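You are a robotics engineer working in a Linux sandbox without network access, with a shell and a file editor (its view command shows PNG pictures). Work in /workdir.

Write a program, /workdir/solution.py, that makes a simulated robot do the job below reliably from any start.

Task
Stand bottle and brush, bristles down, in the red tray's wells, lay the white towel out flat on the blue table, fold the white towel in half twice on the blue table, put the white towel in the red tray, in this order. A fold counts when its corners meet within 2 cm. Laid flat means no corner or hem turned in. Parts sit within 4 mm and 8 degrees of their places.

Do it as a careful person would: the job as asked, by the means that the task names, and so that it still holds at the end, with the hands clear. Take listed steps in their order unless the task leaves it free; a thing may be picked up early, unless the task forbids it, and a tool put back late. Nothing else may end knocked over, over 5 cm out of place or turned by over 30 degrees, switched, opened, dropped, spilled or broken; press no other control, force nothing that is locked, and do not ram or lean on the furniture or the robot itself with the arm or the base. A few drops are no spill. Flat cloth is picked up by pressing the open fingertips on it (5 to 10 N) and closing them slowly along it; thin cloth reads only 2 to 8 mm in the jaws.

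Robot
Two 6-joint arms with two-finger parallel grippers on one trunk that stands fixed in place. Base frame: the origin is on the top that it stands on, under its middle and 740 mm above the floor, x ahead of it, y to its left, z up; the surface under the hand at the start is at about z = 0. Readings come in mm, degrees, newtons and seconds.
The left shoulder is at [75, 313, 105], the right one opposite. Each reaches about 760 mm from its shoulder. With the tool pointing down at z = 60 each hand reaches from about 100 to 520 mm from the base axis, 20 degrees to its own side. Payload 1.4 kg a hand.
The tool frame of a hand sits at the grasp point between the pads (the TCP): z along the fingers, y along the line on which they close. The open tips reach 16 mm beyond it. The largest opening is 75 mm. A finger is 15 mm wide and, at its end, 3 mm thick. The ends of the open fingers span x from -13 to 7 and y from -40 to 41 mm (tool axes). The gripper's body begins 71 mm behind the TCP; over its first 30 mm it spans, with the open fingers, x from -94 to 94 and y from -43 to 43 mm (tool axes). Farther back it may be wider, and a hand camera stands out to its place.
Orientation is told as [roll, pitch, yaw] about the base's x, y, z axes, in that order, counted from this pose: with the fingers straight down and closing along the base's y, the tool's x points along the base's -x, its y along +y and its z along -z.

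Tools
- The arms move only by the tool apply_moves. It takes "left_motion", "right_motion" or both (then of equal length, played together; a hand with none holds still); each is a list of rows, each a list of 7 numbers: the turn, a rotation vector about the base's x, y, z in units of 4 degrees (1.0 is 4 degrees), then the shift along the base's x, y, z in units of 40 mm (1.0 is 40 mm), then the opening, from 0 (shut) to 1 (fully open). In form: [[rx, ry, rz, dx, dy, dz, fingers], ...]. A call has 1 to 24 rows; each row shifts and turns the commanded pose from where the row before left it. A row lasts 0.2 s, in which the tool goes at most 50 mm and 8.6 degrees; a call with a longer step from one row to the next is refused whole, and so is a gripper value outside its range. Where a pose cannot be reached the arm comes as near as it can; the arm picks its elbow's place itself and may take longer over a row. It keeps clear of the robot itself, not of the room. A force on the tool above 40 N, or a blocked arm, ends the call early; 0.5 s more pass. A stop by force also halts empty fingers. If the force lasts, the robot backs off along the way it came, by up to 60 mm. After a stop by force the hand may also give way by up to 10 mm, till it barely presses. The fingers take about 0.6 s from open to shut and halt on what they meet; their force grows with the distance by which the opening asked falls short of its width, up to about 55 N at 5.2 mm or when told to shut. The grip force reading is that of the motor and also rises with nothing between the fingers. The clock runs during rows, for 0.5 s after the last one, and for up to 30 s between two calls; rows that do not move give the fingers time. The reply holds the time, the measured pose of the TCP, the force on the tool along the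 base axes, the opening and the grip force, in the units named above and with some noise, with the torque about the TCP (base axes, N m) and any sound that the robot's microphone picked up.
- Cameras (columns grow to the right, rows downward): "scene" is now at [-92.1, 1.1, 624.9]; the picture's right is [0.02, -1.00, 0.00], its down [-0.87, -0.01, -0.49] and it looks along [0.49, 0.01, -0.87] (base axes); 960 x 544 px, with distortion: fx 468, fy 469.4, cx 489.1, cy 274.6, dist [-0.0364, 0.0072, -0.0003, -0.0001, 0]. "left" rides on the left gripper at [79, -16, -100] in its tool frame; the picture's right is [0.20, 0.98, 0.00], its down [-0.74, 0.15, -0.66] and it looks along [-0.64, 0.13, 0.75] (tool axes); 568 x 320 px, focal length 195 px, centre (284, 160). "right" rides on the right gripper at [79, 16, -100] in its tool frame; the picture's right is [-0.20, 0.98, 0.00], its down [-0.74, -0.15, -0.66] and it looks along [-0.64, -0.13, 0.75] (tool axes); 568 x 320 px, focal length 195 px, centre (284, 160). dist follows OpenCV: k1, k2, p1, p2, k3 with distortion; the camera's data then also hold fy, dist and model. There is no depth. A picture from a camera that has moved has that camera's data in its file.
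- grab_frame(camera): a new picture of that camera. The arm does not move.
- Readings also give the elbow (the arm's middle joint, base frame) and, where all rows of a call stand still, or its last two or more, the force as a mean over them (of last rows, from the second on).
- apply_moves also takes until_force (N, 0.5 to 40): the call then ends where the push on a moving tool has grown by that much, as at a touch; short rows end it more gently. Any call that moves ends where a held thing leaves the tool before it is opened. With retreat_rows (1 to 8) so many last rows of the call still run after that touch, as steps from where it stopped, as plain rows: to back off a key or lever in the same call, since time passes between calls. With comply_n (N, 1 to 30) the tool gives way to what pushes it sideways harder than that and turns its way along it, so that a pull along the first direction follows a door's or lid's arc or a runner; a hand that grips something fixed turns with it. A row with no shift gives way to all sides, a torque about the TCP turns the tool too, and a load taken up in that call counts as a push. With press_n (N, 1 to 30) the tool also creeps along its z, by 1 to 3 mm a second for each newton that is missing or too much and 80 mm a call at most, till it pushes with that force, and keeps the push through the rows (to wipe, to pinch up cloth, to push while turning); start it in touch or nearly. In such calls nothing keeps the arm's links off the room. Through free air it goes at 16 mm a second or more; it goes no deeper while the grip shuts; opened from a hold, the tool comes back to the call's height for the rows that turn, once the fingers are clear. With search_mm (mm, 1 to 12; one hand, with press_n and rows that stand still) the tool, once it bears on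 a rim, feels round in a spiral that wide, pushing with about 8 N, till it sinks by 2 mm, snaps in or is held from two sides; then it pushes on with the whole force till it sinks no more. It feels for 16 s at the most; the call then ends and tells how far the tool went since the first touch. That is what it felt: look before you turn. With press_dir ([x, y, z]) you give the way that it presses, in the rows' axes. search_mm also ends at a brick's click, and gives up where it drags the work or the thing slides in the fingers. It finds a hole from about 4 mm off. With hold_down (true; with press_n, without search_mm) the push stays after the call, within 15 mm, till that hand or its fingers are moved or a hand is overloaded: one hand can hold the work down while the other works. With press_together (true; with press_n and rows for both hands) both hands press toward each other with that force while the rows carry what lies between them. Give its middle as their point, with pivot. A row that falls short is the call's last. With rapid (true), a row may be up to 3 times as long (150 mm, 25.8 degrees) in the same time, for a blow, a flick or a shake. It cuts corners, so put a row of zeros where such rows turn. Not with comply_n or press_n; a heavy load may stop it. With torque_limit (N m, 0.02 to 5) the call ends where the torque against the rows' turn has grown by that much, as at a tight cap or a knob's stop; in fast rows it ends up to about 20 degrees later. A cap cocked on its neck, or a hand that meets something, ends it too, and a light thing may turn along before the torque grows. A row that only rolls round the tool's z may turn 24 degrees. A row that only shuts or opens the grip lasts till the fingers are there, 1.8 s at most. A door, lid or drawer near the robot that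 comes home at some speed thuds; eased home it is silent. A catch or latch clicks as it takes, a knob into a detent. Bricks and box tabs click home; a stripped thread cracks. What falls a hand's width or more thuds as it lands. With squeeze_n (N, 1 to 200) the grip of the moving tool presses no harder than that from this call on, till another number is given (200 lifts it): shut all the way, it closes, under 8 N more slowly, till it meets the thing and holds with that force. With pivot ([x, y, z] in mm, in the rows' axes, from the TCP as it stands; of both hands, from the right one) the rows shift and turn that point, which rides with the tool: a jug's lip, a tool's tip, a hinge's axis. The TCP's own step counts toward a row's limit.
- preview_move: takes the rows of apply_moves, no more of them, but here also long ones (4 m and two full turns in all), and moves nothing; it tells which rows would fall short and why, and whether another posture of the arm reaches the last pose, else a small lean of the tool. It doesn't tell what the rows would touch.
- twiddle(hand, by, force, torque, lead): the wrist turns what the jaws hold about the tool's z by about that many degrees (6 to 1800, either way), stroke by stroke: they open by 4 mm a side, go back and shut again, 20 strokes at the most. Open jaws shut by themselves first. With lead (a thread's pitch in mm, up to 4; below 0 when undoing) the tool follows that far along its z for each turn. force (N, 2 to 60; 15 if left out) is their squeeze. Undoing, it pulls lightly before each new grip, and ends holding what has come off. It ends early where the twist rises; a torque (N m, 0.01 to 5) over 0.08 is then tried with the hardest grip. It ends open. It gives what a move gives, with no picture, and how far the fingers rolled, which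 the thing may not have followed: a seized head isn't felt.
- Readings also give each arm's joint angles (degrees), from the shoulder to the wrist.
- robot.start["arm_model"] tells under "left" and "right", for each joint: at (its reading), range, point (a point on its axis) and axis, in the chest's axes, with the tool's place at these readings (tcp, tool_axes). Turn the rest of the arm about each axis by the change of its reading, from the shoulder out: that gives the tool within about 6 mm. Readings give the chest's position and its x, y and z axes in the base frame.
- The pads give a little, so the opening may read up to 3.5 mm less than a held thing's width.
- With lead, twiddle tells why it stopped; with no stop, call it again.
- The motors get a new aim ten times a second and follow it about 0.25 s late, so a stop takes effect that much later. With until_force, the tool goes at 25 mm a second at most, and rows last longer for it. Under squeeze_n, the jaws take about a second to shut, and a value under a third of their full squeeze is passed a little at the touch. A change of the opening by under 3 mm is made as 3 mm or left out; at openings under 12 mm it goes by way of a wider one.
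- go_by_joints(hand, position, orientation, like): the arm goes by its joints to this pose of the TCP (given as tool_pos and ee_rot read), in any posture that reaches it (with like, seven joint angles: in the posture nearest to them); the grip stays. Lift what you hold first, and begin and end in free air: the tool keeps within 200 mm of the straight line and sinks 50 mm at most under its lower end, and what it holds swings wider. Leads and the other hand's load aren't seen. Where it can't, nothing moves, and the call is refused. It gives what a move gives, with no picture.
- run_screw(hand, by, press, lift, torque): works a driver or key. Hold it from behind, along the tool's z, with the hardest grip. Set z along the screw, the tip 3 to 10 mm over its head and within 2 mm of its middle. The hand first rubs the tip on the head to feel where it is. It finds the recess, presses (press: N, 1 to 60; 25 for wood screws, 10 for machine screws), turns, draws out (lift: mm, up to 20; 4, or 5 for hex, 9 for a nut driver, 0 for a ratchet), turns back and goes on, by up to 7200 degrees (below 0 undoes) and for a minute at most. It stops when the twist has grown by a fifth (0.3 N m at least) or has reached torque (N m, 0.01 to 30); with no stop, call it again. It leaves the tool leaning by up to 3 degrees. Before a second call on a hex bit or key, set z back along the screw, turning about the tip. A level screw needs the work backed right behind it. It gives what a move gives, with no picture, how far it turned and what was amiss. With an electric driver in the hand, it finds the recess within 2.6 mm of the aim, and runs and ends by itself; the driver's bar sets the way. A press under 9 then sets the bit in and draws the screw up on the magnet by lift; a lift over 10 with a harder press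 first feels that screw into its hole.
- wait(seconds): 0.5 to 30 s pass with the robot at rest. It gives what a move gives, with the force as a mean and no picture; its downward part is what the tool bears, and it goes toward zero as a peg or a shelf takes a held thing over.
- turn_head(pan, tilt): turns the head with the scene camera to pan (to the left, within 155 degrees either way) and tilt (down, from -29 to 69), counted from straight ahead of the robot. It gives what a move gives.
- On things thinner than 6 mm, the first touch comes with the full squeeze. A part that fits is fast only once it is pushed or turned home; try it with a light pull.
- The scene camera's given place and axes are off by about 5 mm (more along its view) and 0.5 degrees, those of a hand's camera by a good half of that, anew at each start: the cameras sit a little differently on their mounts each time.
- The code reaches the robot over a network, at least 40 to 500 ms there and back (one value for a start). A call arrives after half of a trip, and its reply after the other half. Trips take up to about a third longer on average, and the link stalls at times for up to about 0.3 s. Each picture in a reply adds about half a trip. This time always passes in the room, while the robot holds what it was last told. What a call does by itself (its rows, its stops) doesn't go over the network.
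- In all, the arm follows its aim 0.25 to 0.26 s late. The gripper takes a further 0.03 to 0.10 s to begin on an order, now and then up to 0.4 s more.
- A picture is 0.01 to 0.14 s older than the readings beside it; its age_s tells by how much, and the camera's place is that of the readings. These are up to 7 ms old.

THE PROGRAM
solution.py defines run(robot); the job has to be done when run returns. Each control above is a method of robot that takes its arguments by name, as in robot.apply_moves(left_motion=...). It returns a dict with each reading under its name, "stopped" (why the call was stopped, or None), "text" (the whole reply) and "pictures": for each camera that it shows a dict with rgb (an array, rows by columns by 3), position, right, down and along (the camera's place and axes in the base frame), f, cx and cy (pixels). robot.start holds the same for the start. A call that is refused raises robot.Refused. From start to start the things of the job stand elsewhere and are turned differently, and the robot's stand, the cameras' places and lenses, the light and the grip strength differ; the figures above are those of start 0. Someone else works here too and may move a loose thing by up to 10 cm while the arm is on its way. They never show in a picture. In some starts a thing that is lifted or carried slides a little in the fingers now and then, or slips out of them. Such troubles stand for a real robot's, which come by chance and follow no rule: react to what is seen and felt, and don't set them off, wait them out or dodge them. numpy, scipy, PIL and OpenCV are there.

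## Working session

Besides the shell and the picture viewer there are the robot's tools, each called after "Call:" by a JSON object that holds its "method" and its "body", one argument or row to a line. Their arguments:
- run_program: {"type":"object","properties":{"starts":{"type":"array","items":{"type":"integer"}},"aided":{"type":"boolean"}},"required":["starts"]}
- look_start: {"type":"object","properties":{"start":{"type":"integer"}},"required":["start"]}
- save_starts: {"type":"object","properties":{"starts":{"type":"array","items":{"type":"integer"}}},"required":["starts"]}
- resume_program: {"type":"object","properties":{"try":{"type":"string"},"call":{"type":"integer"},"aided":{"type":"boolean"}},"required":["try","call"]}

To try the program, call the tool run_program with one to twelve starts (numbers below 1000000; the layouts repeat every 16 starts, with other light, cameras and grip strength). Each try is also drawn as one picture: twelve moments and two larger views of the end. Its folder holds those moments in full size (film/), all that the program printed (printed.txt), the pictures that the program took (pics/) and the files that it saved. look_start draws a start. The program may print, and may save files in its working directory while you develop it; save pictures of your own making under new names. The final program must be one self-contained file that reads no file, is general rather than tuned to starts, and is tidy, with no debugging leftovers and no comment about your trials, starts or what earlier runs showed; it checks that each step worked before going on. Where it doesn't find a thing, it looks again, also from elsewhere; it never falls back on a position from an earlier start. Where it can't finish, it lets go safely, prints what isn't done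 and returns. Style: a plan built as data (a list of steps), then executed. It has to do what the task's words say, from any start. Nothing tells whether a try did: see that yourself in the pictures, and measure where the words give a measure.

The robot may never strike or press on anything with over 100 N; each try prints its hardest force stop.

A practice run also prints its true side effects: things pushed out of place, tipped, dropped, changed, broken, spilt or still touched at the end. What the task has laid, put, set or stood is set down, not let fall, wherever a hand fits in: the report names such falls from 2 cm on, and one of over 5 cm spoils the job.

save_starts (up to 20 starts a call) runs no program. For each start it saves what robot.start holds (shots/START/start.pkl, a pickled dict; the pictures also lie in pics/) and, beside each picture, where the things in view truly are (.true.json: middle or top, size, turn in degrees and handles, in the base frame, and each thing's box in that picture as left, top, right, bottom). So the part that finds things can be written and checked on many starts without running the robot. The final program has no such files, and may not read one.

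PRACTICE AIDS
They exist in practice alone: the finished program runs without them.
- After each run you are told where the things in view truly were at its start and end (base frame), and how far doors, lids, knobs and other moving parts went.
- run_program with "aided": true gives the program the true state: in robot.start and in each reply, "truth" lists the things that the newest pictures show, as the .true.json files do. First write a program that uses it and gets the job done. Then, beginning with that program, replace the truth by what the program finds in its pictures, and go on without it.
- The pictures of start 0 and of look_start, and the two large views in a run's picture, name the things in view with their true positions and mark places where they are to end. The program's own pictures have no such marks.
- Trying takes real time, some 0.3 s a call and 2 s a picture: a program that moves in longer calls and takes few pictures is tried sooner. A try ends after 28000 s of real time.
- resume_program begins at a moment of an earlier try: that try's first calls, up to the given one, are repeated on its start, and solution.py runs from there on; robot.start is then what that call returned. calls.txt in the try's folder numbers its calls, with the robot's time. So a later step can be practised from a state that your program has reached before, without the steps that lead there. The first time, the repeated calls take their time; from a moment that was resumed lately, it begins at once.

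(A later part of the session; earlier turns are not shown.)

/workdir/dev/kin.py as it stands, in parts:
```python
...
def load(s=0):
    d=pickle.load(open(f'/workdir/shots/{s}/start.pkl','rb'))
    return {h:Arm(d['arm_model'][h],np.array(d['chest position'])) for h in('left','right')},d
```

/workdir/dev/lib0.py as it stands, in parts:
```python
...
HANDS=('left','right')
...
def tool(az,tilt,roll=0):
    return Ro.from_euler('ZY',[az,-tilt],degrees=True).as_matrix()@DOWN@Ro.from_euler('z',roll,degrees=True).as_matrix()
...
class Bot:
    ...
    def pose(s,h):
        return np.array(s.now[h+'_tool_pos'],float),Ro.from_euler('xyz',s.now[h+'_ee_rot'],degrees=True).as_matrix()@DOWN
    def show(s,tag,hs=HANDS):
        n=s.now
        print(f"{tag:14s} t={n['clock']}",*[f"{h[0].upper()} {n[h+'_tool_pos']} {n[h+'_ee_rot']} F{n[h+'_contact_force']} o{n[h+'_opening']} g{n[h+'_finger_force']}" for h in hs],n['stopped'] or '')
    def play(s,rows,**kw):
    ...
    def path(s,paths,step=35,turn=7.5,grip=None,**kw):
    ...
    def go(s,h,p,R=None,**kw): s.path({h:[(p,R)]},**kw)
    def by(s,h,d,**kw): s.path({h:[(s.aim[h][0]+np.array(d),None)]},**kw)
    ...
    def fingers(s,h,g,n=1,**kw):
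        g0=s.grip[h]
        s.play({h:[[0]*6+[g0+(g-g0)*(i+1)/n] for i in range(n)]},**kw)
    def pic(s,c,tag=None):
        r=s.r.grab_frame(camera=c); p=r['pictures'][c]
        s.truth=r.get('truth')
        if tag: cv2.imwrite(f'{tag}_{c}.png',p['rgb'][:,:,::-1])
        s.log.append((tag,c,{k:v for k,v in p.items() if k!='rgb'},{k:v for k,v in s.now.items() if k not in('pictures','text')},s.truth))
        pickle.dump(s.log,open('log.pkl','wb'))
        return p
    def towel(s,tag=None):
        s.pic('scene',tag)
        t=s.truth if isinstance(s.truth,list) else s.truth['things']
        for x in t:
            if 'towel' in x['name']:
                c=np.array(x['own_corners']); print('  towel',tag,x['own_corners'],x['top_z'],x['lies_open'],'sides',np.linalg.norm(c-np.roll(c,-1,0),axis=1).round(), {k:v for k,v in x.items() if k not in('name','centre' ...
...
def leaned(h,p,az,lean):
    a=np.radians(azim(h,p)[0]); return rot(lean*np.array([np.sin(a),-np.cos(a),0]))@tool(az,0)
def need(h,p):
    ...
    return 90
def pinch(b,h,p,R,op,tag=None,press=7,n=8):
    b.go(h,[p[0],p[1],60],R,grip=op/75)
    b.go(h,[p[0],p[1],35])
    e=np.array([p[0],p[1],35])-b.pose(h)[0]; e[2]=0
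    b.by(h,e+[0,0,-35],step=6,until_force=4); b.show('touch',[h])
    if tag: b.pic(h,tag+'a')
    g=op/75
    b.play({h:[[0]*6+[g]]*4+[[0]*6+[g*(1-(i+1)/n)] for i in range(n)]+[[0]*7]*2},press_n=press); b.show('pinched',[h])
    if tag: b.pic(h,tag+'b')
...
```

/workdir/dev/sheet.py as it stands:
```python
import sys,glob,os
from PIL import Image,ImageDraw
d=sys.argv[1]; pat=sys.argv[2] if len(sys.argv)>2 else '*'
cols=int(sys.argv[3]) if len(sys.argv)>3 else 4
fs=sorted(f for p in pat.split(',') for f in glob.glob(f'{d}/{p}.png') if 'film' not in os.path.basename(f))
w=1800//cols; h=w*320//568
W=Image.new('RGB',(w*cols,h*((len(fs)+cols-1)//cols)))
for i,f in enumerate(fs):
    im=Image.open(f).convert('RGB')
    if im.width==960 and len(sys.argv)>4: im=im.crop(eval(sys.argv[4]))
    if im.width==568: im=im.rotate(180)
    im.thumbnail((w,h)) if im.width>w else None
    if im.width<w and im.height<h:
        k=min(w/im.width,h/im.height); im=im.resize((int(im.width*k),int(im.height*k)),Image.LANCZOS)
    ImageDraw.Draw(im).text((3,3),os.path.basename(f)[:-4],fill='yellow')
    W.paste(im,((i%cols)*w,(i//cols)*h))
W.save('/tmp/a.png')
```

View /tmp/a.png

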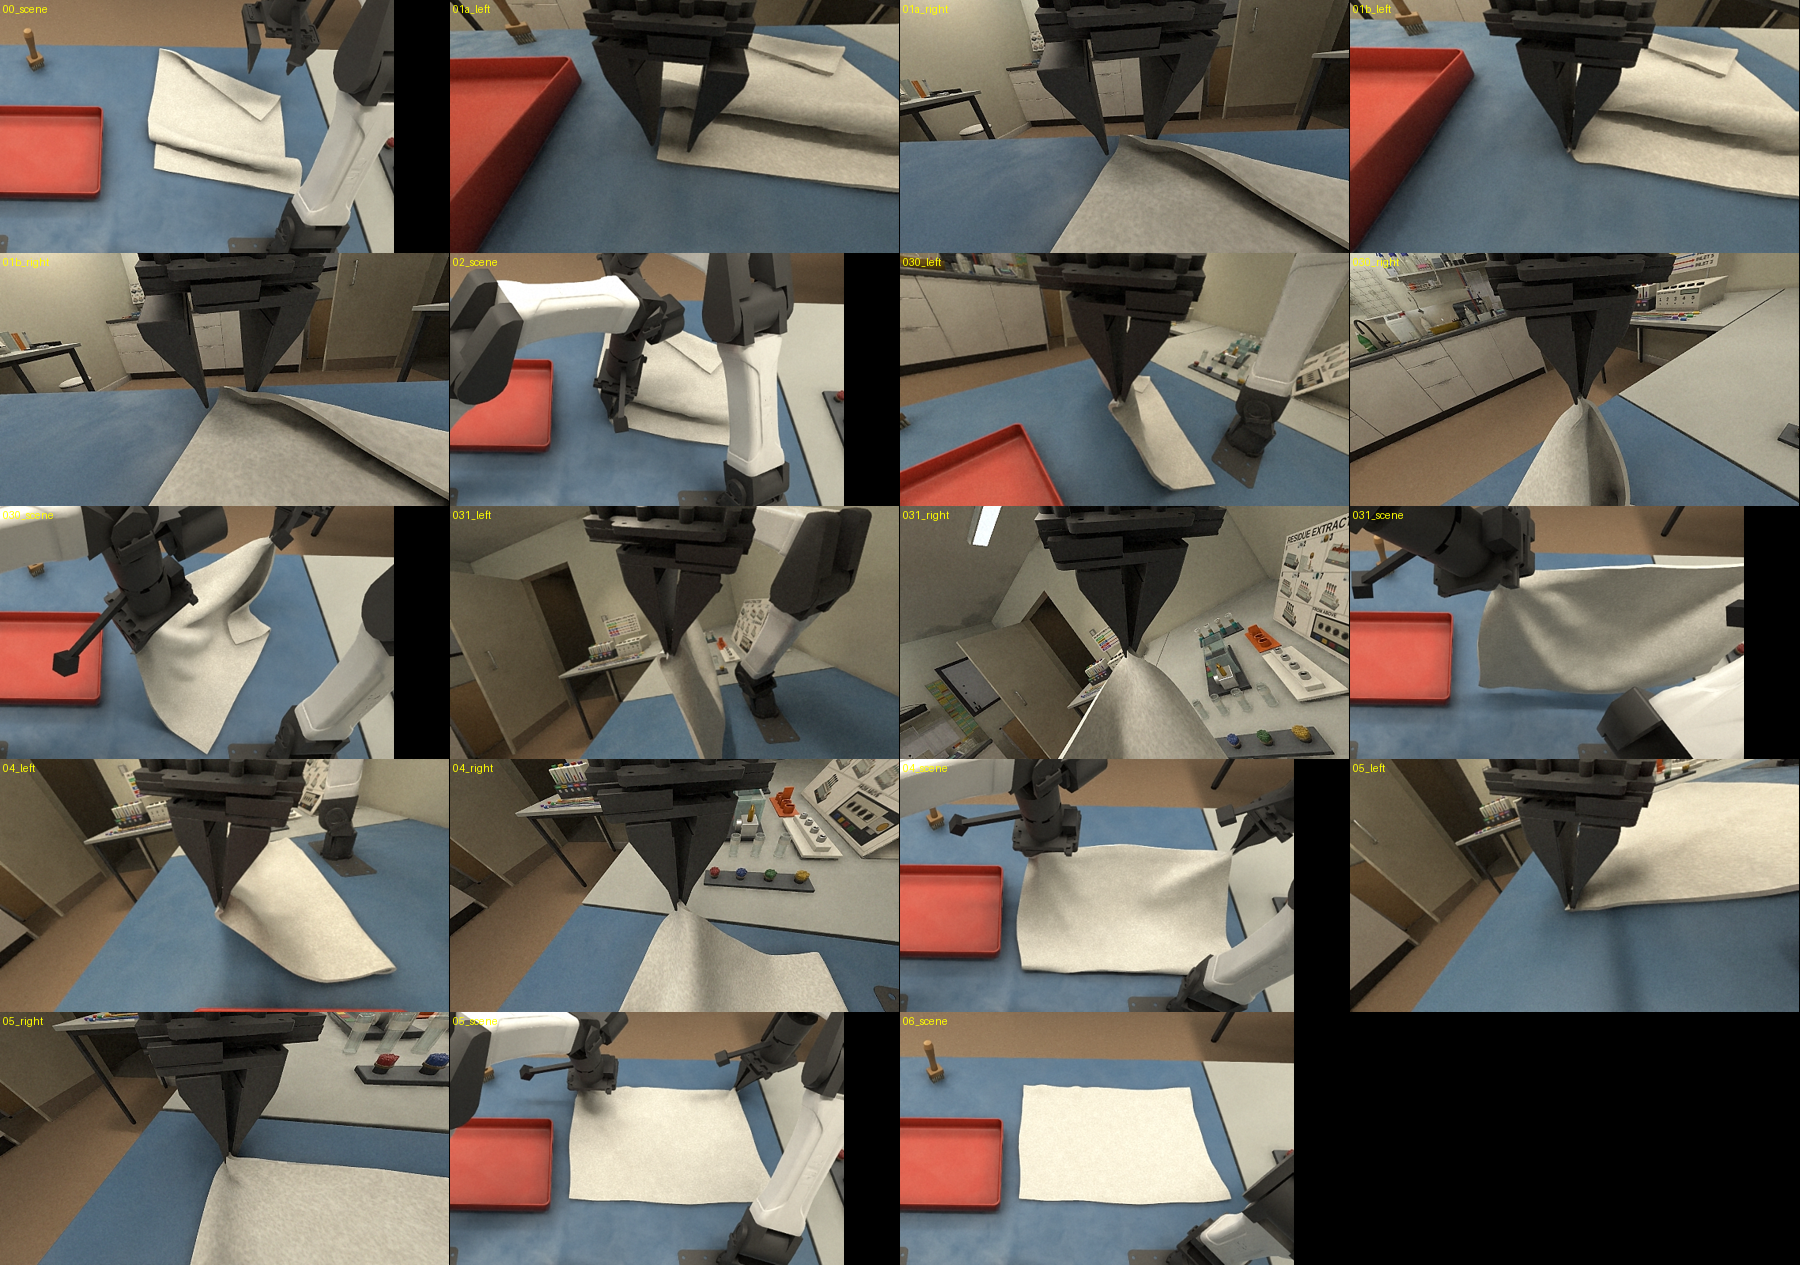

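```bash
cd /workdir/runs/004_start0; cat calls.txt | sed -n 10,20p; python3 -c "
import pickle
for t,c,cam,now,tr in pickle.load(open('log.pkl','rb')):
    print(t,c,now['left_joint angles'],now['right_joint angles'],[k for k in now if not k.startswith(('left_','right_','chest','head'))][2:] if t=='01b' else '')
    if t=='01b': print({k:v for k,v in now.items() if not k.startswith(('left_','right_','chest','head','truth'))})
"
```

```text
10 15.1 s apply_moves
11 17.2 s apply_moves
12 18.2 s apply_moves
13 20.0 s apply_moves
14 20.3 s grab_frame
15 21.4 s apply_moves
16 21.6 s grab_frame
17 22.9 s apply_moves
18 23.2 s grab_frame
19 27.0 s apply_moves
20 27.3 s grab_frame
00 scene [-40.3, 5.8, 0.0, 99.6, 74.6, 90.4, -40.3] [0.5, 25.4, 0.0, 73.6, 81.9, 89.5, 0.5] 
01a left [60.3, 44.9, 0.0, 64.8, 69.7, 90.1, 45.8] [0.6, 25.4, 0.0, 73.6, 81.9, 89.5, 0.5] 
01b left [60.4, 44.8, 0.0, 65.7, 67.5, 88.7, 46.0] [0.6, 25.4, 0.0, 73.6, 81.9, 89.5, 0.5] ["left joints allow a turn about the tool's z of", 'truth']
{'stopped': None, 'clock': 13.8, "left joints allow a turn about the tool's z of": [170.0, -70.0]}
01a right [60.4, 44.8, 0.0, 64.2, 70.5, 89.1, 45.9] [21.8, 43.1, 0.0, 69.7, 41.6, 90.2, 1.6] 
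01b right [60.4, 44.8, 0.0, 64.2, 70.5, 89.1, 45.9] [21.8, 43.2, 0.0, 69.7, 41.6, 90.2, 1.6] ['right hand out of reach, approached as far as the arm can', "right joints allow a turn about the tool's z of", 'truth']
{'stopped': None, 'clock': 21.4, 'right hand out of reach, approached as far as the arm can': "row 1 (row 1: the arm would meet the robot's body; short by 0.0 mm and 0.0 degrees)", "right joints allow a turn about the tool's z of": [120.0, 0.0]}
02 scene [60.4, 44.8, 0.0, 64.2, 70.6, 89.2, 45.9] [21.8, 43.1, 0.0, 66.7, 45.9, 90.4, 1.5] 
030 scene [68.6, 11.3, 0.0, 74.9, 74.8, 91.7, 13.1] [1.6, 10.0, 0.0, 73.4, 76.3, 89.2, 22.2] 
030 left [68.6, 11.3, 0.0, 74.9, 74.8, 91.7, 13.1] [1.6, 10.0, 0.0, 73.4, 76.3, 89.2, 22.2] 
030 right [68.6, 11.3, 0.0, 74.9, 74.8, 91.7, 13.1] [1.6, 10.0, 0.0, 73.4, 76.3, 89.2, 22.2] 
031 scene [72.8, -3.4, 0.0, 72.0, 67.8, 96.3, -27.8] [-54.8, -38.3, 0.0, 88.8, 80.2, 71.8, 17.8] 
031 left [72.8, -3.4, 0.0, 72.0, 67.8, 96.3, -27.8] [-54.8, -38.3, 0.0, 88.8, 80.2, 71.8, 17.8] 
031 right [72.8, -3.4, 0.0, 72.0, 67.8, 96.3, -27.8] [-54.8, -38.3, 0.0, 88.8, 80.2, 71.8, 17.8] 
04 scene [56.8, 20.3, 0.0, 76.2, 65.5, 93.5, -43.2] [-24.8, 0.9, 0.0, 95.6, 77.2, 88.2, 39.5] 
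04 left [56.8, 20.3, 0.0, 76.2, 65.5, 93.5, -43.2] [-24.8, 0.9, 0.0, 95.6, 77.2, 88.2, 39.5] 
04 right [56.8, 20.3, 0.0, 76.2, 65.5, 93.5, -43.2] [-24.8, 0.9, 0.0, 95.6, 77.2, 88.2, 39.5] 
05 scene [43.6, 41.8, 0.0, 73.6, 40.2, 93.4, -56.3] [-16.6, 37.9, 0.0, 75.9, 62.8, 89.0, 47.5] 
05 left [43.6, 41.8, 0.0, 73.6, 40.2, 93.4, -56.3] [-16.6, 37.9, 0.0, 75.9, 62.8, 89.0, 47.5] 
05 right [43.6, 41.8, 0.0, 73.6, 40.2, 93.4, -56.3] [-16.6, 37.9, 0.0, 75.9, 62.8, 89.0, 47.5] 
06 scene [-51.6, -17.2, 0.0, 114.0, 63.6, 91.9, -1.3] [-51.6, -17.2, 0.0, 111.7, 66.7, 89.5, -2.1] 
```

```bash
cd /workdir; python3 - <<'E'
s=open('dev/lib0.py').read()
s=s.replace("n['stopped'] or '')","(n['stopped'] or '')[:40],*[v for k,v in n.items() if 'reach' in k])")
s=s[:s.index('def pinch')]+'''def settle(b,T,tol=1.5,n=3,axes=(1,1,1)):
    for i in range(n):
        e={h:(np.array(T[h])-b.pose(h)[0])*axes for h in T}
        if max(np.linalg.norm(x) for x in e.values())<tol: break
        b.path({h:[(b.aim[h][0]+e[h],None)] for h in T})
def pinch(b,h,p,R,op,tag=None,press=7):
    b.go(h,[p[0],p[1],60],R,grip=op/75)
    b.go(h,[p[0],p[1],35])
    e=np.array([p[0],p[1],35])-b.pose(h)[0]; e[2]=0
    b.by(h,e+[0,0,-35],step=6,until_force=4); b.show('touch',[h])
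    if tag: b.pic(h,tag+'a')
    g=op/75; n=int(op/4.5)
    b.play({h:[[0]*6+[g]]*4+[[0]*6+[g*(1-(i+1)/n)] for i in range(n)]+[[0]*7]*2},press_n=press); b.show('pinched',[h])
    if tag: b.pic(h,tag+'b')
def park(b,hs=HANDS):
    b.path({h:[([200,480*(1 if h=='left' else -1),170],tool(50*(1 if h=='left' else -1),20))] for h in hs},step=45)
def unit(v): v=np.array(v,float); v[2]=0; return v/np.linalg.norm(v)
def ang(v): return np.degrees(np.arctan2(v[1],v[0]))
'''
open('dev/lib0.py','w').write(s)
E
cat > dev/e3.py <<'E'
def run(robot):
    b=Bot(robot)
    c=b.towel('00')
    NL,NR,FL,FR=c[3],c[0],c[2],c[1]
    u=unit(FL+FR-NL-NR); v=np.array([-u[1],u[0],0])
    b.path({'left':[([250,250,170],tool(0,20)),([220,20,120],tool(-90,0))],'right':[([250,-450,150],tool(-60,10)),([220,-420,120],tool(-90,0))]})
    P={'left':NL+u*16-v*15,'right':NR+u*16+v*15}
    for h in HANDS:
        pinch(b,h,P[h],tool(ang(-v),0),24,'01')
    S={h:b.pose(h)[0] for h in HANDS}
    E={'left':FL-u*20-v*15,'right':FR-u*20+v*15}
    def way(t,z):
        o={}
        for h in HANDS:
            p=S[h]+(E[h]-S[h])*t; p[2]=z
            o[h]=(p,leaned(h,p,ang(-v),need(h,p)+3))
        return o
    def do(ws,**k): b.path({h:[w[h] for w in ws] for h in HANDS},**k)
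    def look(tag): b.show(tag); b.towel(tag); b.pic('left',tag)
    do([way(.1,65),way(.3,115),way(.5,140)],step=20); look('02')
    do([way(.7,120),way(.85,85)],step=15); look('03')
    do([way(.95,50),way(1,28)],step=10); look('04'); b.pic('right','04')
    b.play({h:[[0]*6+[.35]]*2 for h in HANDS}); look('05')
    b.path({h:[(b.aim[h][0]+[0,0,70],leaned(h,b.aim[h][0],-90,need(h,b.aim[h][0]+[0,0,70])+3))] for h in HANDS}); look('06')
    park(b); c=b.towel('07')
    A=(c[0]+c[1])/2; Bq=(c[2]+c[3])/2
    v=unit(Bq-A); u=np.array([v[1],-v[0],0])
    h='right'
    p=A-u*72+v*18
    b.go(h,[p[0],p[1],100],tool(ang(u),0))
    pinch(b,h,p,tool(ang(u),0),28,'08')
    s=b.pose(h)[0]; e=Bq-u*72-v*22
    def way(t,z):
        p=s+(e-s)*t; p[2]=z; return p,leaned(h,p,ang(u),need(h,p)+3)
    def look(tag): b.show(tag,[h]); b.towel(tag); b.pic(h,tag)
    b.path({h:[way(.1,80),way(.3,155),way(.5,195)]},step=20); look('09')
    b.path({h:[way(.7,165),way(.85,110),way(.95,60),way(1,35)]},step=15); look('10')
    b.fingers(h,.4,2); b.by(h,[0,0,60]); look('11')
    park(b,[h]); b.towel('12')
E
cat dev/lib0.py dev/e3.py > solution.py
```

```text
(no output)
```

Call:
{"method": "resume_program", "body": {
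  "try": "004_start0",
  "call": 38,
  "aided": true
}}

```text
start 0: the program ran to its end; ended at 121 s after 51 calls; force stops 0; side effects: none; picture: runs/005_start0/film.png
truly, at the start (base frame, mm): green spotter bottle middle [471.0, 396.0, 62.0], turned 180.0 degrees; tamping brush middle [511.0, 201.0, 53.0], turned -144.0 degrees; white towel middle [343.0, -215.0, 9.0], its own corners [[350.0, -307.0, 9.0], [555.0, -96.0, 18.0], [234.0, -71.0, 3.0], [179.0, -355.0, 3.0]], 67% lying open; blue table top [265.0, 10.0, 0.0], turned -90.0 degrees; red tray top [265.0, 168.0, 4.0], turned 90.0 degrees; red tray middle [265.0, 200.0, 18.0], turned 90.0 degrees; red carpet disc middle [291.0, -570.0, 24.0], turned 90.0 degrees; blue carpet disc middle [237.0, -570.0, 24.0], turned 90.0 degrees; clear press plate middle [255.0, 830.0, 20.0], turned 90.0 degrees; disc stand middle [210.0, -570.0, 9.0], turned 90.0 degrees; clear press plate middle [165.0, 830.0, 20.0], turned 90.0 degrees; green carpet disc middle [183.0, -570.0, 24.0], turned 90.0 degrees; plate board middle [165.0, 830.0, 9.0], turned 90.0 degrees; collecting vial middle [300.0, -665.0, 28.0], turned 90.0 degrees; yellow carpet disc middle [129.0, -570.0, 24.0], turned 90.0 degrees; collecting vial middle [248.0, -665.0, 28.0], turned 90.0 degrees
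truly, at the end (base frame, mm): green spotter bottle middle [471.0, 396.0, 62.0], turned 180.0 degrees; tamping brush middle [511.0, 201.0, 53.0], turned -144.0 degrees; white towel middle [335.0, -206.0, 3.0], its own corners [[191.0, -423.0, 3.0], [484.0, -410.0, 4.0], [482.0, -6.0, 9.0], [187.0, -7.0, 3.0]], 99% lying open; blue table top [265.0, 10.0, 0.0], turned -90.0 degrees; red tray top [265.0, 168.0, 4.0], turned 90.0 degrees; green carpet disc middle [183.0, -570.0, 24.0], turned 90.0 degrees; blue carpet disc middle [237.0, -570.0, 24.0], turned 90.0 degrees; yellow carpet disc middle [129.0, -570.0, 24.0], turned 90.0 degrees; disc stand middle [210.0, -570.0, 9.0], turned 90.0 degrees; red carpet disc middle [291.0, -570.0, 24.0], turned 90.0 degrees; collecting vial middle [196.0, -665.0, 28.0], turned 90.0 degrees; collecting vial middle [144.0, -665.0, 28.0], turned 90.0 degrees; collecting vial middle [248.0, -665.0, 28.0], turned 90.0 degrees; collecting vial middle [300.0, -665.0, 28.0], turned 90.0 degrees; red tray middle [265.0, 200.0, 18.0], turned 90.0 degrees; white extractor lid middle [65.0, -745.0, 21.0], turned 90.0 degrees
, -6.0, 9.0], [190.0, -2.0, 3.0]] 12.0 0.98 sides [292. 399. 292. 416.] {}
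03             t=79.5 L [422.2, -25.0, 90.3] [14.2, -13.1, -90.9] F[-2.6, 0.9, 0.0] o0.0 g43.1 R [420.7, -390.9, 77.5] [1.9, -0.7, -88.7] F[-3.4, 0.6, -1.2] o0.0 g42.4 
  towel 03 [[194.0, -418.0, 3.0], [486.0, -405.0, 6.0], [482.0, -6.0, 9.0], [190.0, -2.0, 3.0]] 12.0 0.98 sides [292. 399. 292. 416.] {}
04             t=82.6 L [457.8, -23.7, 30.7] [14.4, -12.0, -90.4] F[-5.2, 2.6, -0.2] o0.0 g41.8 R [459.3, -388.1, 21.9] [1.9, -0.6, -88.8] F[-3.2, 0.8, -1.2] o0.0 g42.2 
  towel 04 [[194.0, -418.0, 3.0], [487.0, -404.0, 3.0], [482.0, -6.0, 9.0], [190.0, -2.0, 3.0]] 10.0 0.98 sides [293. 398. 292. 416.] {}
05             t=85.9 L [457.2, -24.4, 31.2] [14.4, -12.0, -90.5] F[0.0, -1.2, 0.7] o25.8 g0.0 R [461.6, -388.8, 21.9] [2.4, -0.7, -89.0] F[-1.0, -0.8, -0.1] o25.8 g0.1 
  towel 05 [[194.0, -418.0, 3.0], [486.0, -405.0, 3.0], [482.0, -6.0, 9.0], [190.0, -2.0, 3.0]] 10.0 0.98 sides [292. 399. 292. 416.] {}
06             t=87.7 L [462.9, -25.6, 94.4] [21.1, -16.4, -92.8] F[2.7, -2.9, 0.5] o25.8 g0.0 R [462.0, -388.3, 80.7] [5.6, -1.3, -89.7] F[1.5, -1.0, -0.4] o25.8 g0.1 
  towel 06 [[194.0, -418.0, 3.0], [486.0, -405.0, 4.0], [482.0, -6.0, 9.0], [190.0, -2.0, 3.0]] 10.0 0.98 sides [292. 399. 292. 416.] {}
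  towel 07 [[194.0, -418.0, 3.0], [486.0, -405.0, 4.0], [482.0, -6.0, 9.0], [190.0, -2.0, 3.0]] 10.0 0.98 sides [292. 399. 292. 416.] {}
touch          t=99.8 R [266.4, -393.0, 20.2] [-0.4, -0.4, 0.2] F[-0.4, -0.9, 2.3] o26.9 g3.0 stopped in row 4 (right hand): the force
pinched        t=103.6 R [266.5, -393.8, 18.8] [-0.7, -0.3, 0.2] F[-0.4, 0.4, 8.6] o0.0 g42.2 
09             t=107.8 R [262.4, -211.6, 180.7] [4.9, -10.6, 0.4] F[0.7, -0.2, -0.4] o0.0 g42.5 
  towel 09 [[191.0, -423.0, 3.0], [484.0, -410.0, 4.0], [482.0, -6.0, 9.0], [187.0, -7.0, 3.0]] 10.0 0.99 sides [293. 404. 295. 416.] {}
10             t=113.5 R [264.7, -27.2, 30.9] [3.0, -1.7, 1.0] F[0.3, -0.5, 1.4] o0.0 g42.1 
  towel 10 [[191.0, -423.0, 3.0], [484.0, -410.0, 4.0], [482.0, -6.0, 9.0], [187.0, -7.0, 3.0]] 10.0 0.99 sides [293. 404. 295. 416.] {}
11             t=116.7 R [262.9, -29.0, 78.6] [1.8, -0.6, 0.8] F[-0.9, 0.3, -1.6] o29.9 g0.1 
  towel 11 [[191.0, -423.0, 3.0], [484.0, -410.0, 4.0], [482.0, -6.0, 9.0], [187.0, -7.0, 3.0]] 10.0 0.99 sides [293. 404. 295. 416.] {}
  towel 12 [[191.0, -423.0, 3.0], [484.0, -410.0, 4.0], [482.0, -6.0, 9.0], [187.0, -7.0, 3.0]] 10.0 0.99 sides [293. 404. 295. 416.] {}
```

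```bash
cd /workdir/runs/005*; pwd; python3 ../../dev/sheet.py . '*' 5 '(430,60,860,360)'
```

```text
/workdir/runs/005_start0
```

View /tmp/a.png

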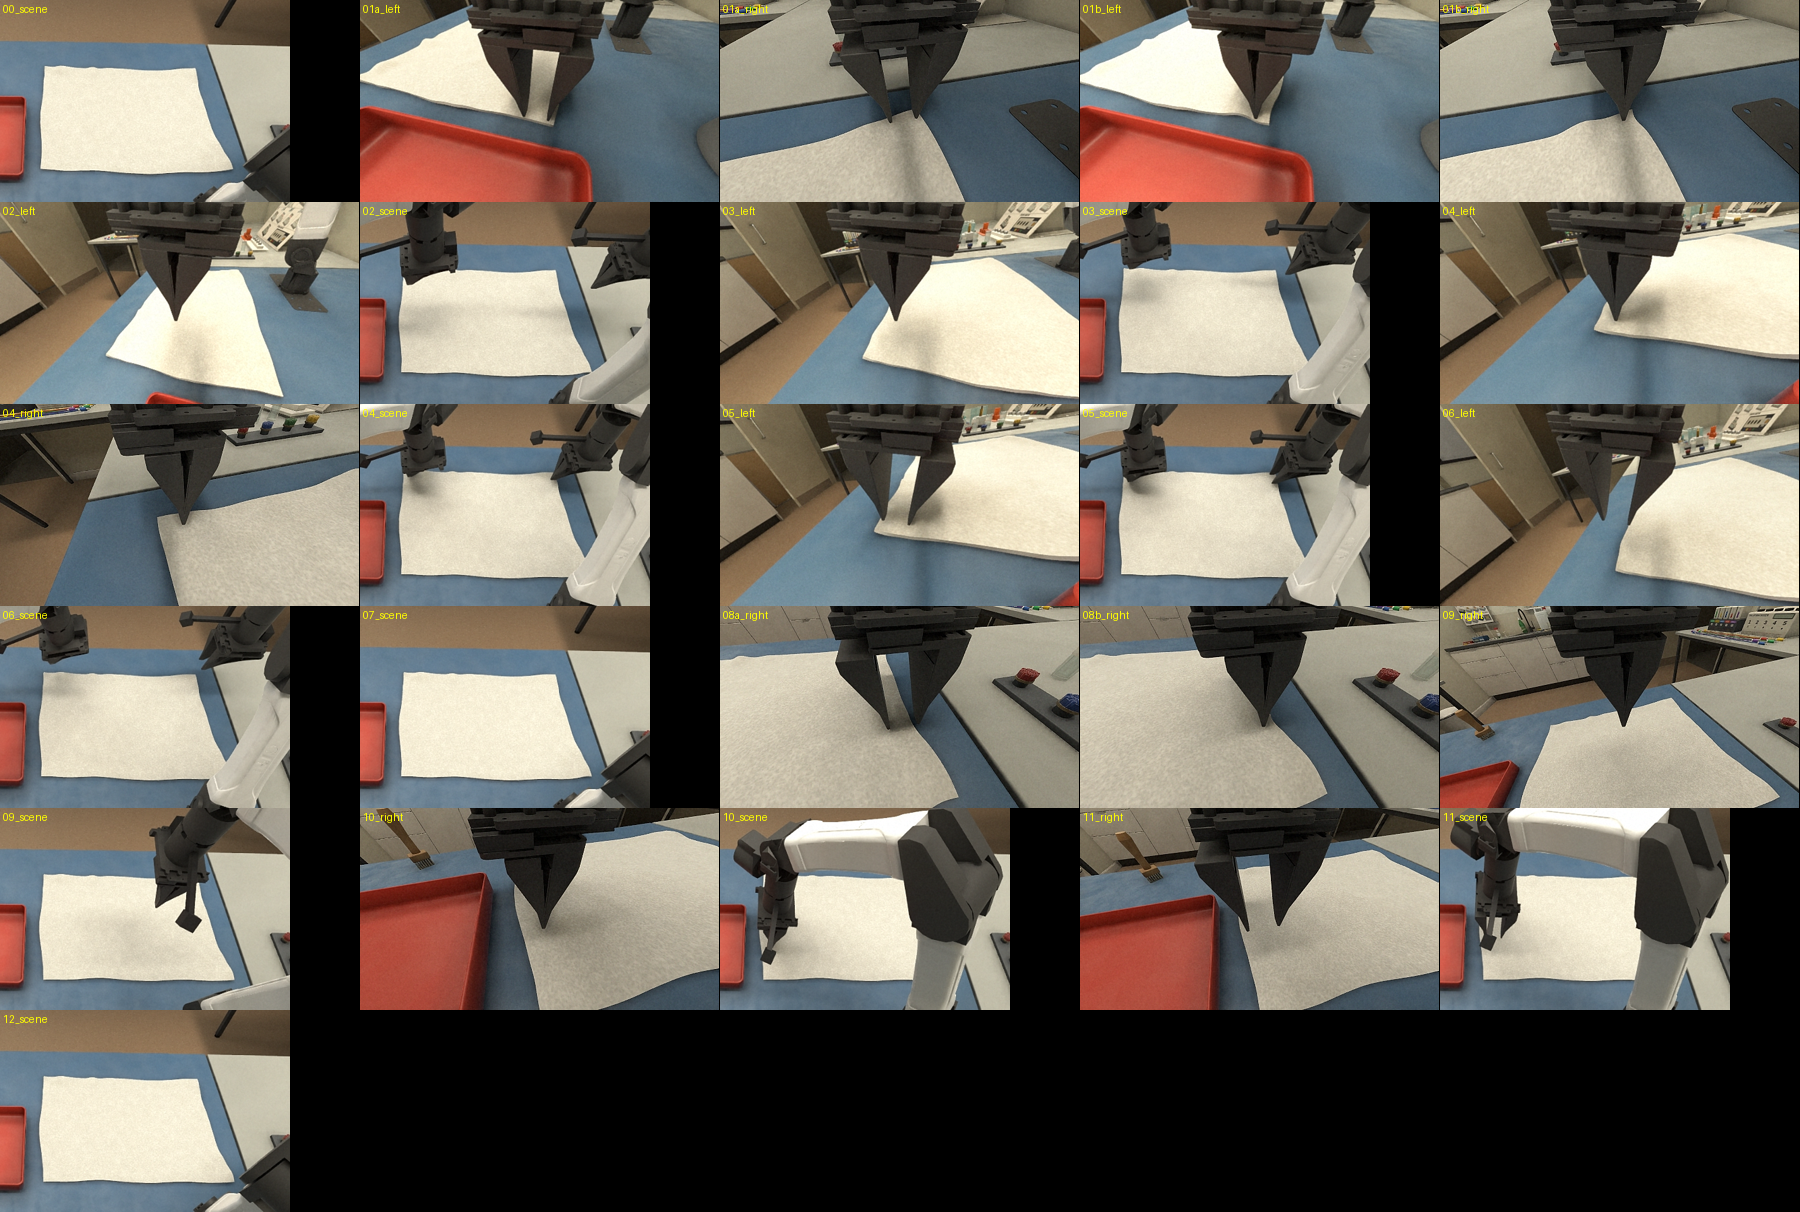

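```bash
cd /workdir; cat > dev/e4.py <<'E'
def run(robot):
    b=Bot(robot)
    h='right'
    b.path({'right':[([250,-450,150],tool(-60,10)),([220,-380,120],tool(-90,0))]})
    for k,(op,inner,where) in enumerate([(30,18,0),(30,24,0),(44,22,0),(44,32,0),(40,44,0),(20,12,0),(30,18,1),(44,30,1)]):
        c=b.towel()
        NL,NR,FL,FR=c[3],c[0],c[2],c[1]
        u=unit(FL+FR-NL-NR); v=np.array([-u[1],u[0],0])
        p=NR+v*15+u*(inner-op/2) if where==0 else NR+u*140+v*(inner-op/2)
        R=tool(ang(-v) if where==0 else ang(u),0)
        print('---',op,inner,where)
        b.go(h,[p[0],p[1],80],R)
        pinch(b,h,p,R,op,f'{k:02d}')
        b.by(h,[0,0,50]); b.show('lift',[h]); b.pic(h,f'{k:02d}c'); b.towel()
        b.by(h,[0,0,-42]); b.fingers(h,.5,2); b.by(h,[0,0,60])
E
cat dev/lib0.py dev/e4.py > solution.py; cat > dev/zoom.py <<'E'
import sys,glob,os
from PIL import Image,ImageDraw
d=sys.argv[1]; cols=int(sys.argv[3]); box=eval(sys.argv[4])
fs=sorted(f for p in sys.argv[2].split(',') for f in glob.glob(f'{d}/{p}.png'))
w=min(1800//cols,(box[2]-box[0])*4); h=w*(box[3]-box[1])//(box[2]-box[0])
W=Image.new('RGB',(w*cols,h*((len(fs)+cols-1)//cols)))
for i,f in enumerate(fs):
    im=Image.open(f).convert('RGB')
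    if im.width==568: im=im.rotate(180)
    im=im.crop(box).resize((w,h),Image.LANCZOS)
    ImageDraw.Draw(im).text((3,3),os.path.basename(f)[:-4],fill='yellow')
    W.paste(im,((i%cols)*w,(i//cols)*h))
W.save('/tmp/a.png')
E
```

```text
(no output)
```

Call:
{"method": "resume_program", "body": {
  "try": "004_start0",
  "call": 38,
  "aided": true
}}

```text
start 0: the program ran to its end; ended at 202 s after 113 calls; force stops 0; side effects: none; picture: runs/006_start0/film.png
truly, at the start (base frame, mm): green spotter bottle middle [471.0, 396.0, 62.0], turned 180.0 degrees; tamping brush middle [511.0, 201.0, 53.0], turned -144.0 degrees; white towel middle [343.0, -215.0, 9.0], its own corners [[350.0, -307.0, 9.0], [555.0, -96.0, 18.0], [234.0, -71.0, 3.0], [179.0, -355.0, 3.0]], 67% lying open; blue table top [265.0, 10.0, 0.0], turned -90.0 degrees; red tray top [265.0, 168.0, 4.0], turned 90.0 degrees; red tray middle [265.0, 200.0, 18.0], turned 90.0 degrees; red carpet disc middle [291.0, -570.0, 24.0], turned 90.0 degrees; blue carpet disc middle [237.0, -570.0, 24.0], turned 90.0 degrees; clear press plate middle [255.0, 830.0, 20.0], turned 90.0 degrees; disc stand middle [210.0, -570.0, 9.0], turned 90.0 degrees; clear press plate middle [165.0, 830.0, 20.0], turned 90.0 degrees; green carpet disc middle [183.0, -570.0, 24.0], turned 90.0 degrees; plate board middle [165.0, 830.0, 9.0], turned 90.0 degrees; collecting vial middle [300.0, -665.0, 28.0], turned 90.0 degrees; yellow carpet disc middle [129.0, -570.0, 24.0], turned 90.0 degrees; collecting vial middle [248.0, -665.0, 28.0], turned 90.0 degrees
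truly, at the end (base frame, mm): green spotter bottle middle [471.0, 396.0, 62.0], turned 180.0 degrees; tamping brush middle [511.0, 201.0, 53.0], turned -144.0 degrees; white towel middle [293.0, -242.0, 3.0], its own corners [[112.0, -434.0, 3.0], [396.0, -473.0, 5.0], [470.0, -61.0, 9.0], [178.0, -20.0, 3.0]], 100% lying open; blue table top [265.0, 10.0, 0.0], turned -90.0 degrees; red tray top [265.0, 168.0, 4.0], turned 90.0 degrees; blue carpet disc middle [237.0, -570.0, 24.0], turned 90.0 degrees; red carpet disc middle [291.0, -570.0, 24.0], turned 90.0 degrees; disc stand middle [210.0, -570.0, 9.0], turned 90.0 degrees; green carpet disc middle [183.0, -570.0, 24.0], turned 90.0 degrees; yellow carpet disc middle [129.0, -570.0, 24.0], turned 90.0 degrees; collecting vial middle [248.0, -665.0, 28.0], turned 90.0 degrees; collecting vial middle [300.0, -665.0, 28.0], turned 90.0 degrees; collecting vial middle [196.0, -665.0, 28.0], turned 90.0 degrees; collecting vial middle [144.0, -665.0, 28.0], turned 90.0 degrees; red tray middle [265.0, 200.0, 18.0], turned 90.0 degrees; white extractor lid middle [65.0, -745.0, 21.0], turned 90.0 degrees
. 295. 411.] {}
  towel None [[134.0, -430.0, 6.0], [418.0, -450.0, 5.0], [470.0, -34.0, 9.0], [175.0, -18.0, 3.0]] 11.0 0.99 sides [285. 419. 295. 414.] {}
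--- 40 44 0
touch          t=142.9 R [159.5, -417.8, 20.8] [0.3, -0.3, -93.3] F[1.2, -2.0, 2.7] o40.1 g0.0 stopped in row 5 (right hand): the force
pinched        t=147.5 R [160.7, -417.7, 19.3] [0.6, -0.3, -93.7] F[-0.2, 0.1, 9.3] o3.7 g55.4 
lift           t=149.0 R [158.6, -413.0, 57.4] [-0.1, 0.6, -93.8] F[-0.4, 1.0, -1.0] o3.7 g54.3 
  towel None [[150.0, -427.0, 26.0], [406.0, -456.0, 5.0], [470.0, -41.0, 9.0], [175.0, -17.0, 3.0]] 53.0 0.97 sides [258. 420. 296. 411.] {}
  towel None [[125.0, -427.0, 5.0], [406.0, -456.0, 5.0], [470.0, -41.0, 9.0], [175.0, -17.0, 3.0]] 11.0 0.99 sides [282. 420. 296. 413.] {}
--- 20 12 0
touch          t=158.8 R [127.3, -411.7, 20.6] [-0.2, -0.2, -95.3] F[0.8, 0.0, 1.9] o19.7 g0.1 stopped in row 4 (right hand): the force
pinched        t=162.2 R [128.5, -412.4, 19.8] [0.1, 0.0, -95.1] F[0.5, -0.7, 9.2] o1.7 g54.9 
lift           t=163.8 R [126.3, -408.7, 58.6] [-0.6, 1.1, -95.3] F[1.1, 0.4, -1.8] o1.4 g54.8 
  towel None [[119.0, -421.0, 32.0], [404.0, -456.0, 5.0], [470.0, -42.0, 9.0], [175.0, -17.0, 3.0]] 49.0 0.98 sides [288. 419. 296. 409.] {}
  towel None [[112.0, -421.0, 3.0], [404.0, -456.0, 5.0], [470.0, -42.0, 9.0], [175.0, -17.0, 3.0]] 11.0 0.99 sides [294. 419. 296. 409.] {}
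--- 30 18 1
touch          t=176.1 R [251.0, -432.3, 20.0] [-0.8, -0.5, -6.2] F[-0.1, 0.3, 1.0] o30.3 g0.1 stopped in row 4 (right hand): the force
pinched        t=180.1 R [251.3, -431.7, 18.6] [-0.7, -0.6, -6.2] F[0.6, 0.1, 8.4] o0.0 g42.6 
lift           t=181.7 R [248.9, -429.7, 55.2] [-0.2, 0.5, -6.1] F[0.6, -0.5, -1.9] o0.0 g42.2 
  towel None [[111.0, -424.0, 3.0], [404.0, -460.0, 5.0], [469.0, -47.0, 9.0], [176.0, -17.0, 3.0]] 10.0 0.99 sides [295. 418. 295. 412.] {}
  towel None [[113.0, -425.0, 3.0], [402.0, -460.0, 5.0], [469.0, -47.0, 9.0], [176.0, -17.0, 3.0]] 11.0 0.99 sides [291. 418. 295. 413.] {}
--- 44 30 1
touch          t=191.6 R [251.6, -433.4, 20.6] [-0.4, 0.7, -6.1] F[-1.4, 0.4, 0.1] o43.9 g0.1 stopped in row 4 (right hand): the force
pinched        t=196.4 R [253.4, -432.2, 20.9] [-0.2, 0.1, -6.3] F[1.0, 0.0, 8.9] o3.7 g54.4 
lift           t=197.9 R [250.4, -430.3, 55.7] [0.6, 1.3, -6.1] F[0.0, 1.3, -2.3] o2.4 g54.8 
  towel None [[114.0, -436.0, 3.0], [394.0, -472.0, 7.0], [470.0, -60.0, 9.0], [178.0, -19.0, 3.0]] 45.0 0.99 sides [282. 419. 295. 422.] {}
```

```bash
cd /workdir/runs/006*; grep -v "^touch" printed.txt | cut -c1-130; python3 ../../dev/zoom.py . '*_right' 6 '(214,130,374,250)'
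```

```text
  towel None [[198.0, -422.0, 3.0], [486.0, -404.0, 6.0], [482.0, -9.0, 10.0], [194.0, -1.0, 3.0]] 13.0 0.97 sides [289. 395. 288.
--- 30 18 0
pinched        t=67.0 R [206.2, -411.2, 18.4] [1.3, -1.7, -89.1] F[0.2, -0.8, 9.4] o3.7 g13.0 
lift           t=68.5 R [200.4, -403.6, 56.0] [-0.4, 0.2, -89.1] F[-1.1, 1.8, -2.2] o3.4 g10.5 
  towel None [[201.0, -418.0, 41.0], [480.0, -414.0, 5.0], [481.0, -7.0, 9.0], [187.0, -6.0, 3.0]] 51.0 0.98 sides [281. 407. 294.
  towel None [[189.0, -425.0, 4.0], [480.0, -414.0, 5.0], [481.0, -7.0, 9.0], [187.0, -7.0, 3.0]] 11.0 0.99 sides [291. 407. 294. 
--- 30 24 0
pinched        t=89.7 R [198.4, -407.2, 18.3] [0.1, 0.8, -88.8] F[-0.7, -0.3, 9.7] o3.1 g54.9 
lift           t=91.2 R [193.4, -402.5, 57.4] [-1.3, 1.9, -88.9] F[0.5, 0.2, -1.9] o2.7 g55.3 
  towel None [[194.0, -419.0, 42.0], [459.0, -427.0, 5.0], [477.0, -8.0, 9.0], [182.0, -13.0, 3.0]] 51.0 0.97 sides [268. 419. 295
  towel None [[177.0, -428.0, 4.0], [460.0, -427.0, 5.0], [476.0, -9.0, 9.0], [181.0, -14.0, 3.0]] 13.0 0.99 sides [283. 418. 295.
--- 44 22 0
pinched        t=110.5 R [178.9, -413.2, 19.0] [0.4, 0.2, -89.6] F[0.2, 0.5, 9.7] o2.4 g55.0 
lift           t=112.0 R [173.1, -408.7, 57.1] [-1.5, 1.0, -89.7] F[0.1, 0.3, -0.9] o2.4 g54.9 
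  towel None [[173.0, -424.0, 39.0], [438.0, -437.0, 5.0], [474.0, -21.0, 9.0], [179.0, -14.0, 3.0]] 50.0 0.97 sides [267. 418. 29
  towel None [[150.0, -427.0, 9.0], [438.0, -437.0, 5.0], [474.0, -21.0, 9.0], [179.0, -15.0, 3.0]] 11.0 0.99 sides [288. 418. 295
--- 44 32 0
pinched        t=131.0 R [161.7, -412.0, 20.1] [0.2, 0.0, -91.6] F[0.5, 0.2, 2.1] o6.1 g1.4 stopped in row 12 (right hand): the he
lift           t=132.5 R [160.5, -410.9, 65.1] [0.0, 0.5, -91.5] F[0.1, -0.1, -1.6] o3.1 g55.0 
  towel None [[161.0, -424.0, 60.0], [418.0, -450.0, 5.0], [470.0, -34.0, 9.0], [176.0, -17.0, 3.0]] 60.0 0.97 sides [264. 419. 29
  towel None [[134.0, -430.0, 6.0], [418.0, -450.0, 5.0], [470.0, -34.0, 9.0], [175.0, -18.0, 3.0]] 11.0 0.99 sides [285. 419. 295
--- 40 44 0
pinched        t=147.5 R [160.7, -417.7, 19.3] [0.6, -0.3, -93.7] F[-0.2, 0.1, 9.3] o3.7 g55.4 
lift           t=149.0 R [158.6, -413.0, 57.4] [-0.1, 0.6, -93.8] F[-0.4, 1.0, -1.0] o3.7 g54.3 
  towel None [[150.0, -427.0, 26.0], [406.0, -456.0, 5.0], [470.0, -41.0, 9.0], [175.0, -17.0, 3.0]] 53.0 0.97 sides [258. 420. 29
  towel None [[125.0, -427.0, 5.0], [406.0, -456.0, 5.0], [470.0, -41.0, 9.0], [175.0, -17.0, 3.0]] 11.0 0.99 sides [282. 420. 296
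--- 20 12 0
pinched        t=162.2 R [128.5, -412.4, 19.8] [0.1, 0.0, -95.1] F[0.5, -0.7, 9.2] o1.7 g54.9 
lift           t=163.8 R [126.3, -408.7, 58.6] [-0.6, 1.1, -95.3] F[1.1, 0.4, -1.8] o1.4 g54.8 
  towel None [[119.0, -421.0, 32.0], [404.0, -456.0, 5.0], [470.0, -42.0, 9.0], [175.0, -17.0, 3.0]] 49.0 0.98 sides [288. 419. 29
  towel None [[112.0, -421.0, 3.0], [404.0, -456.0, 5.0], [470.0, -42.0, 9.0], [175.0, -17.0, 3.0]] 11.0 0.99 sides [294. 419. 296
--- 30 18 1
pinched        t=180.1 R [251.3, -431.7, 18.6] [-0.7, -0.6, -6.2] F[0.6, 0.1, 8.4] o0.0 g42.6 
lift           t=181.7 R [248.9, -429.7, 55.2] [-0.2, 0.5, -6.1] F[0.6, -0.5, -1.9] o0.0 g42.2 
  towel None [[111.0, -424.0, 3.0], [404.0, -460.0, 5.0], [469.0, -47.0, 9.0], [176.0, -17.0, 3.0]] 10.0 0.99 sides [295. 418. 295
  towel None [[113.0, -425.0, 3.0], [402.0, -460.0, 5.0], [469.0, -47.0, 9.0], [176.0, -17.0, 3.0]] 11.0 0.99 sides [291. 418. 295
--- 44 30 1
pinched        t=196.4 R [253.4, -432.2, 20.9] [-0.2, 0.1, -6.3] F[1.0, 0.0, 8.9] o3.7 g54.4 
lift           t=197.9 R [250.4, -430.3, 55.7] [0.6, 1.3, -6.1] F[0.0, 1.3, -2.3] o2.4 g54.8 
  towel None [[114.0, -436.0, 3.0], [394.0, -472.0, 7.0], [470.0, -60.0, 9.0], [178.0, -19.0, 3.0]] 45.0 0.99 sides [282. 419. 295
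```

View /tmp/a.png

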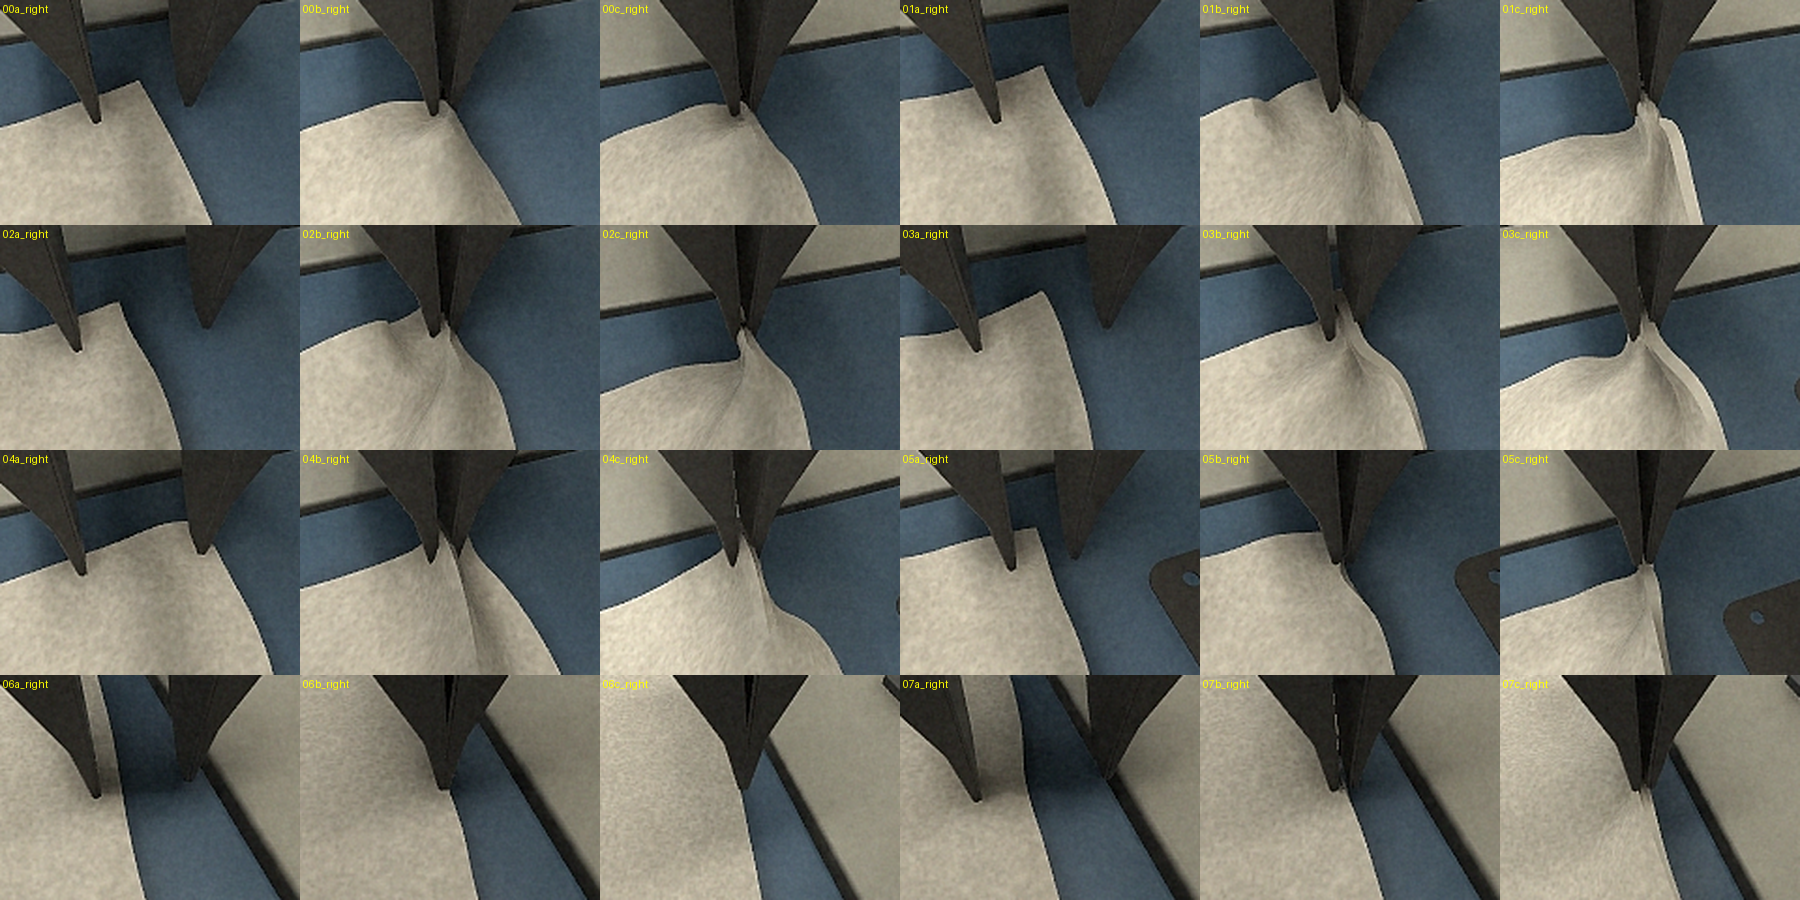

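```bash
cd /workdir; python3 - <<'E'
s=open('dev/lib0.py').read()
s=s.replace("def pinch(b,h,p,R,op,tag=None,press=7):","def pinch(b,h,p,R,op,tag=None,press=7,shift=np.zeros(3)):")
s=s.replace("n=int(op/4.5)","n=int(op/7)")
s=s.replace("[[0]*6+[g*(1-(i+1)/n)] for i in range(n)]+[[0]*7]*2},press_n=press); b.show('pinched',[h])","[[0]*3+list(shift/n/40)+[g*(1-(i+1)/n)] for i in range(n)]+[[0]*7]*3},press_n=press); b.show('pinched',[h]); print(b.now['stopped'])")
open('dev/lib0.py','w').write(s)
s=open('dev/e3.py').read()
s=s.replace("P={'left':NL+u*16-v*15,'right':NR+u*16+v*15}","P={'left':NL+u*8-v*15,'right':NR+u*8+v*15}")
s=s.replace("tool(ang(-v),0),24,'01')","tool(ang(-v),0),40,'01',shift=u*18)")
s=s.replace("FL-u*20-v*15,'right':FR-u*20+v*15","FL-u*18-v*15,'right':FR-u*18+v*15")
s=s.replace("p=A-u*72+v*18","p=A-u*72+v*12").replace("tool(ang(u),0),28,'08')","tool(ang(u),0),44,'08',shift=v*20)")
open('dev/e3.py','w').write(s)
E
cat dev/lib0.py dev/e3.py > solution.py
```

```text
(no output)
```

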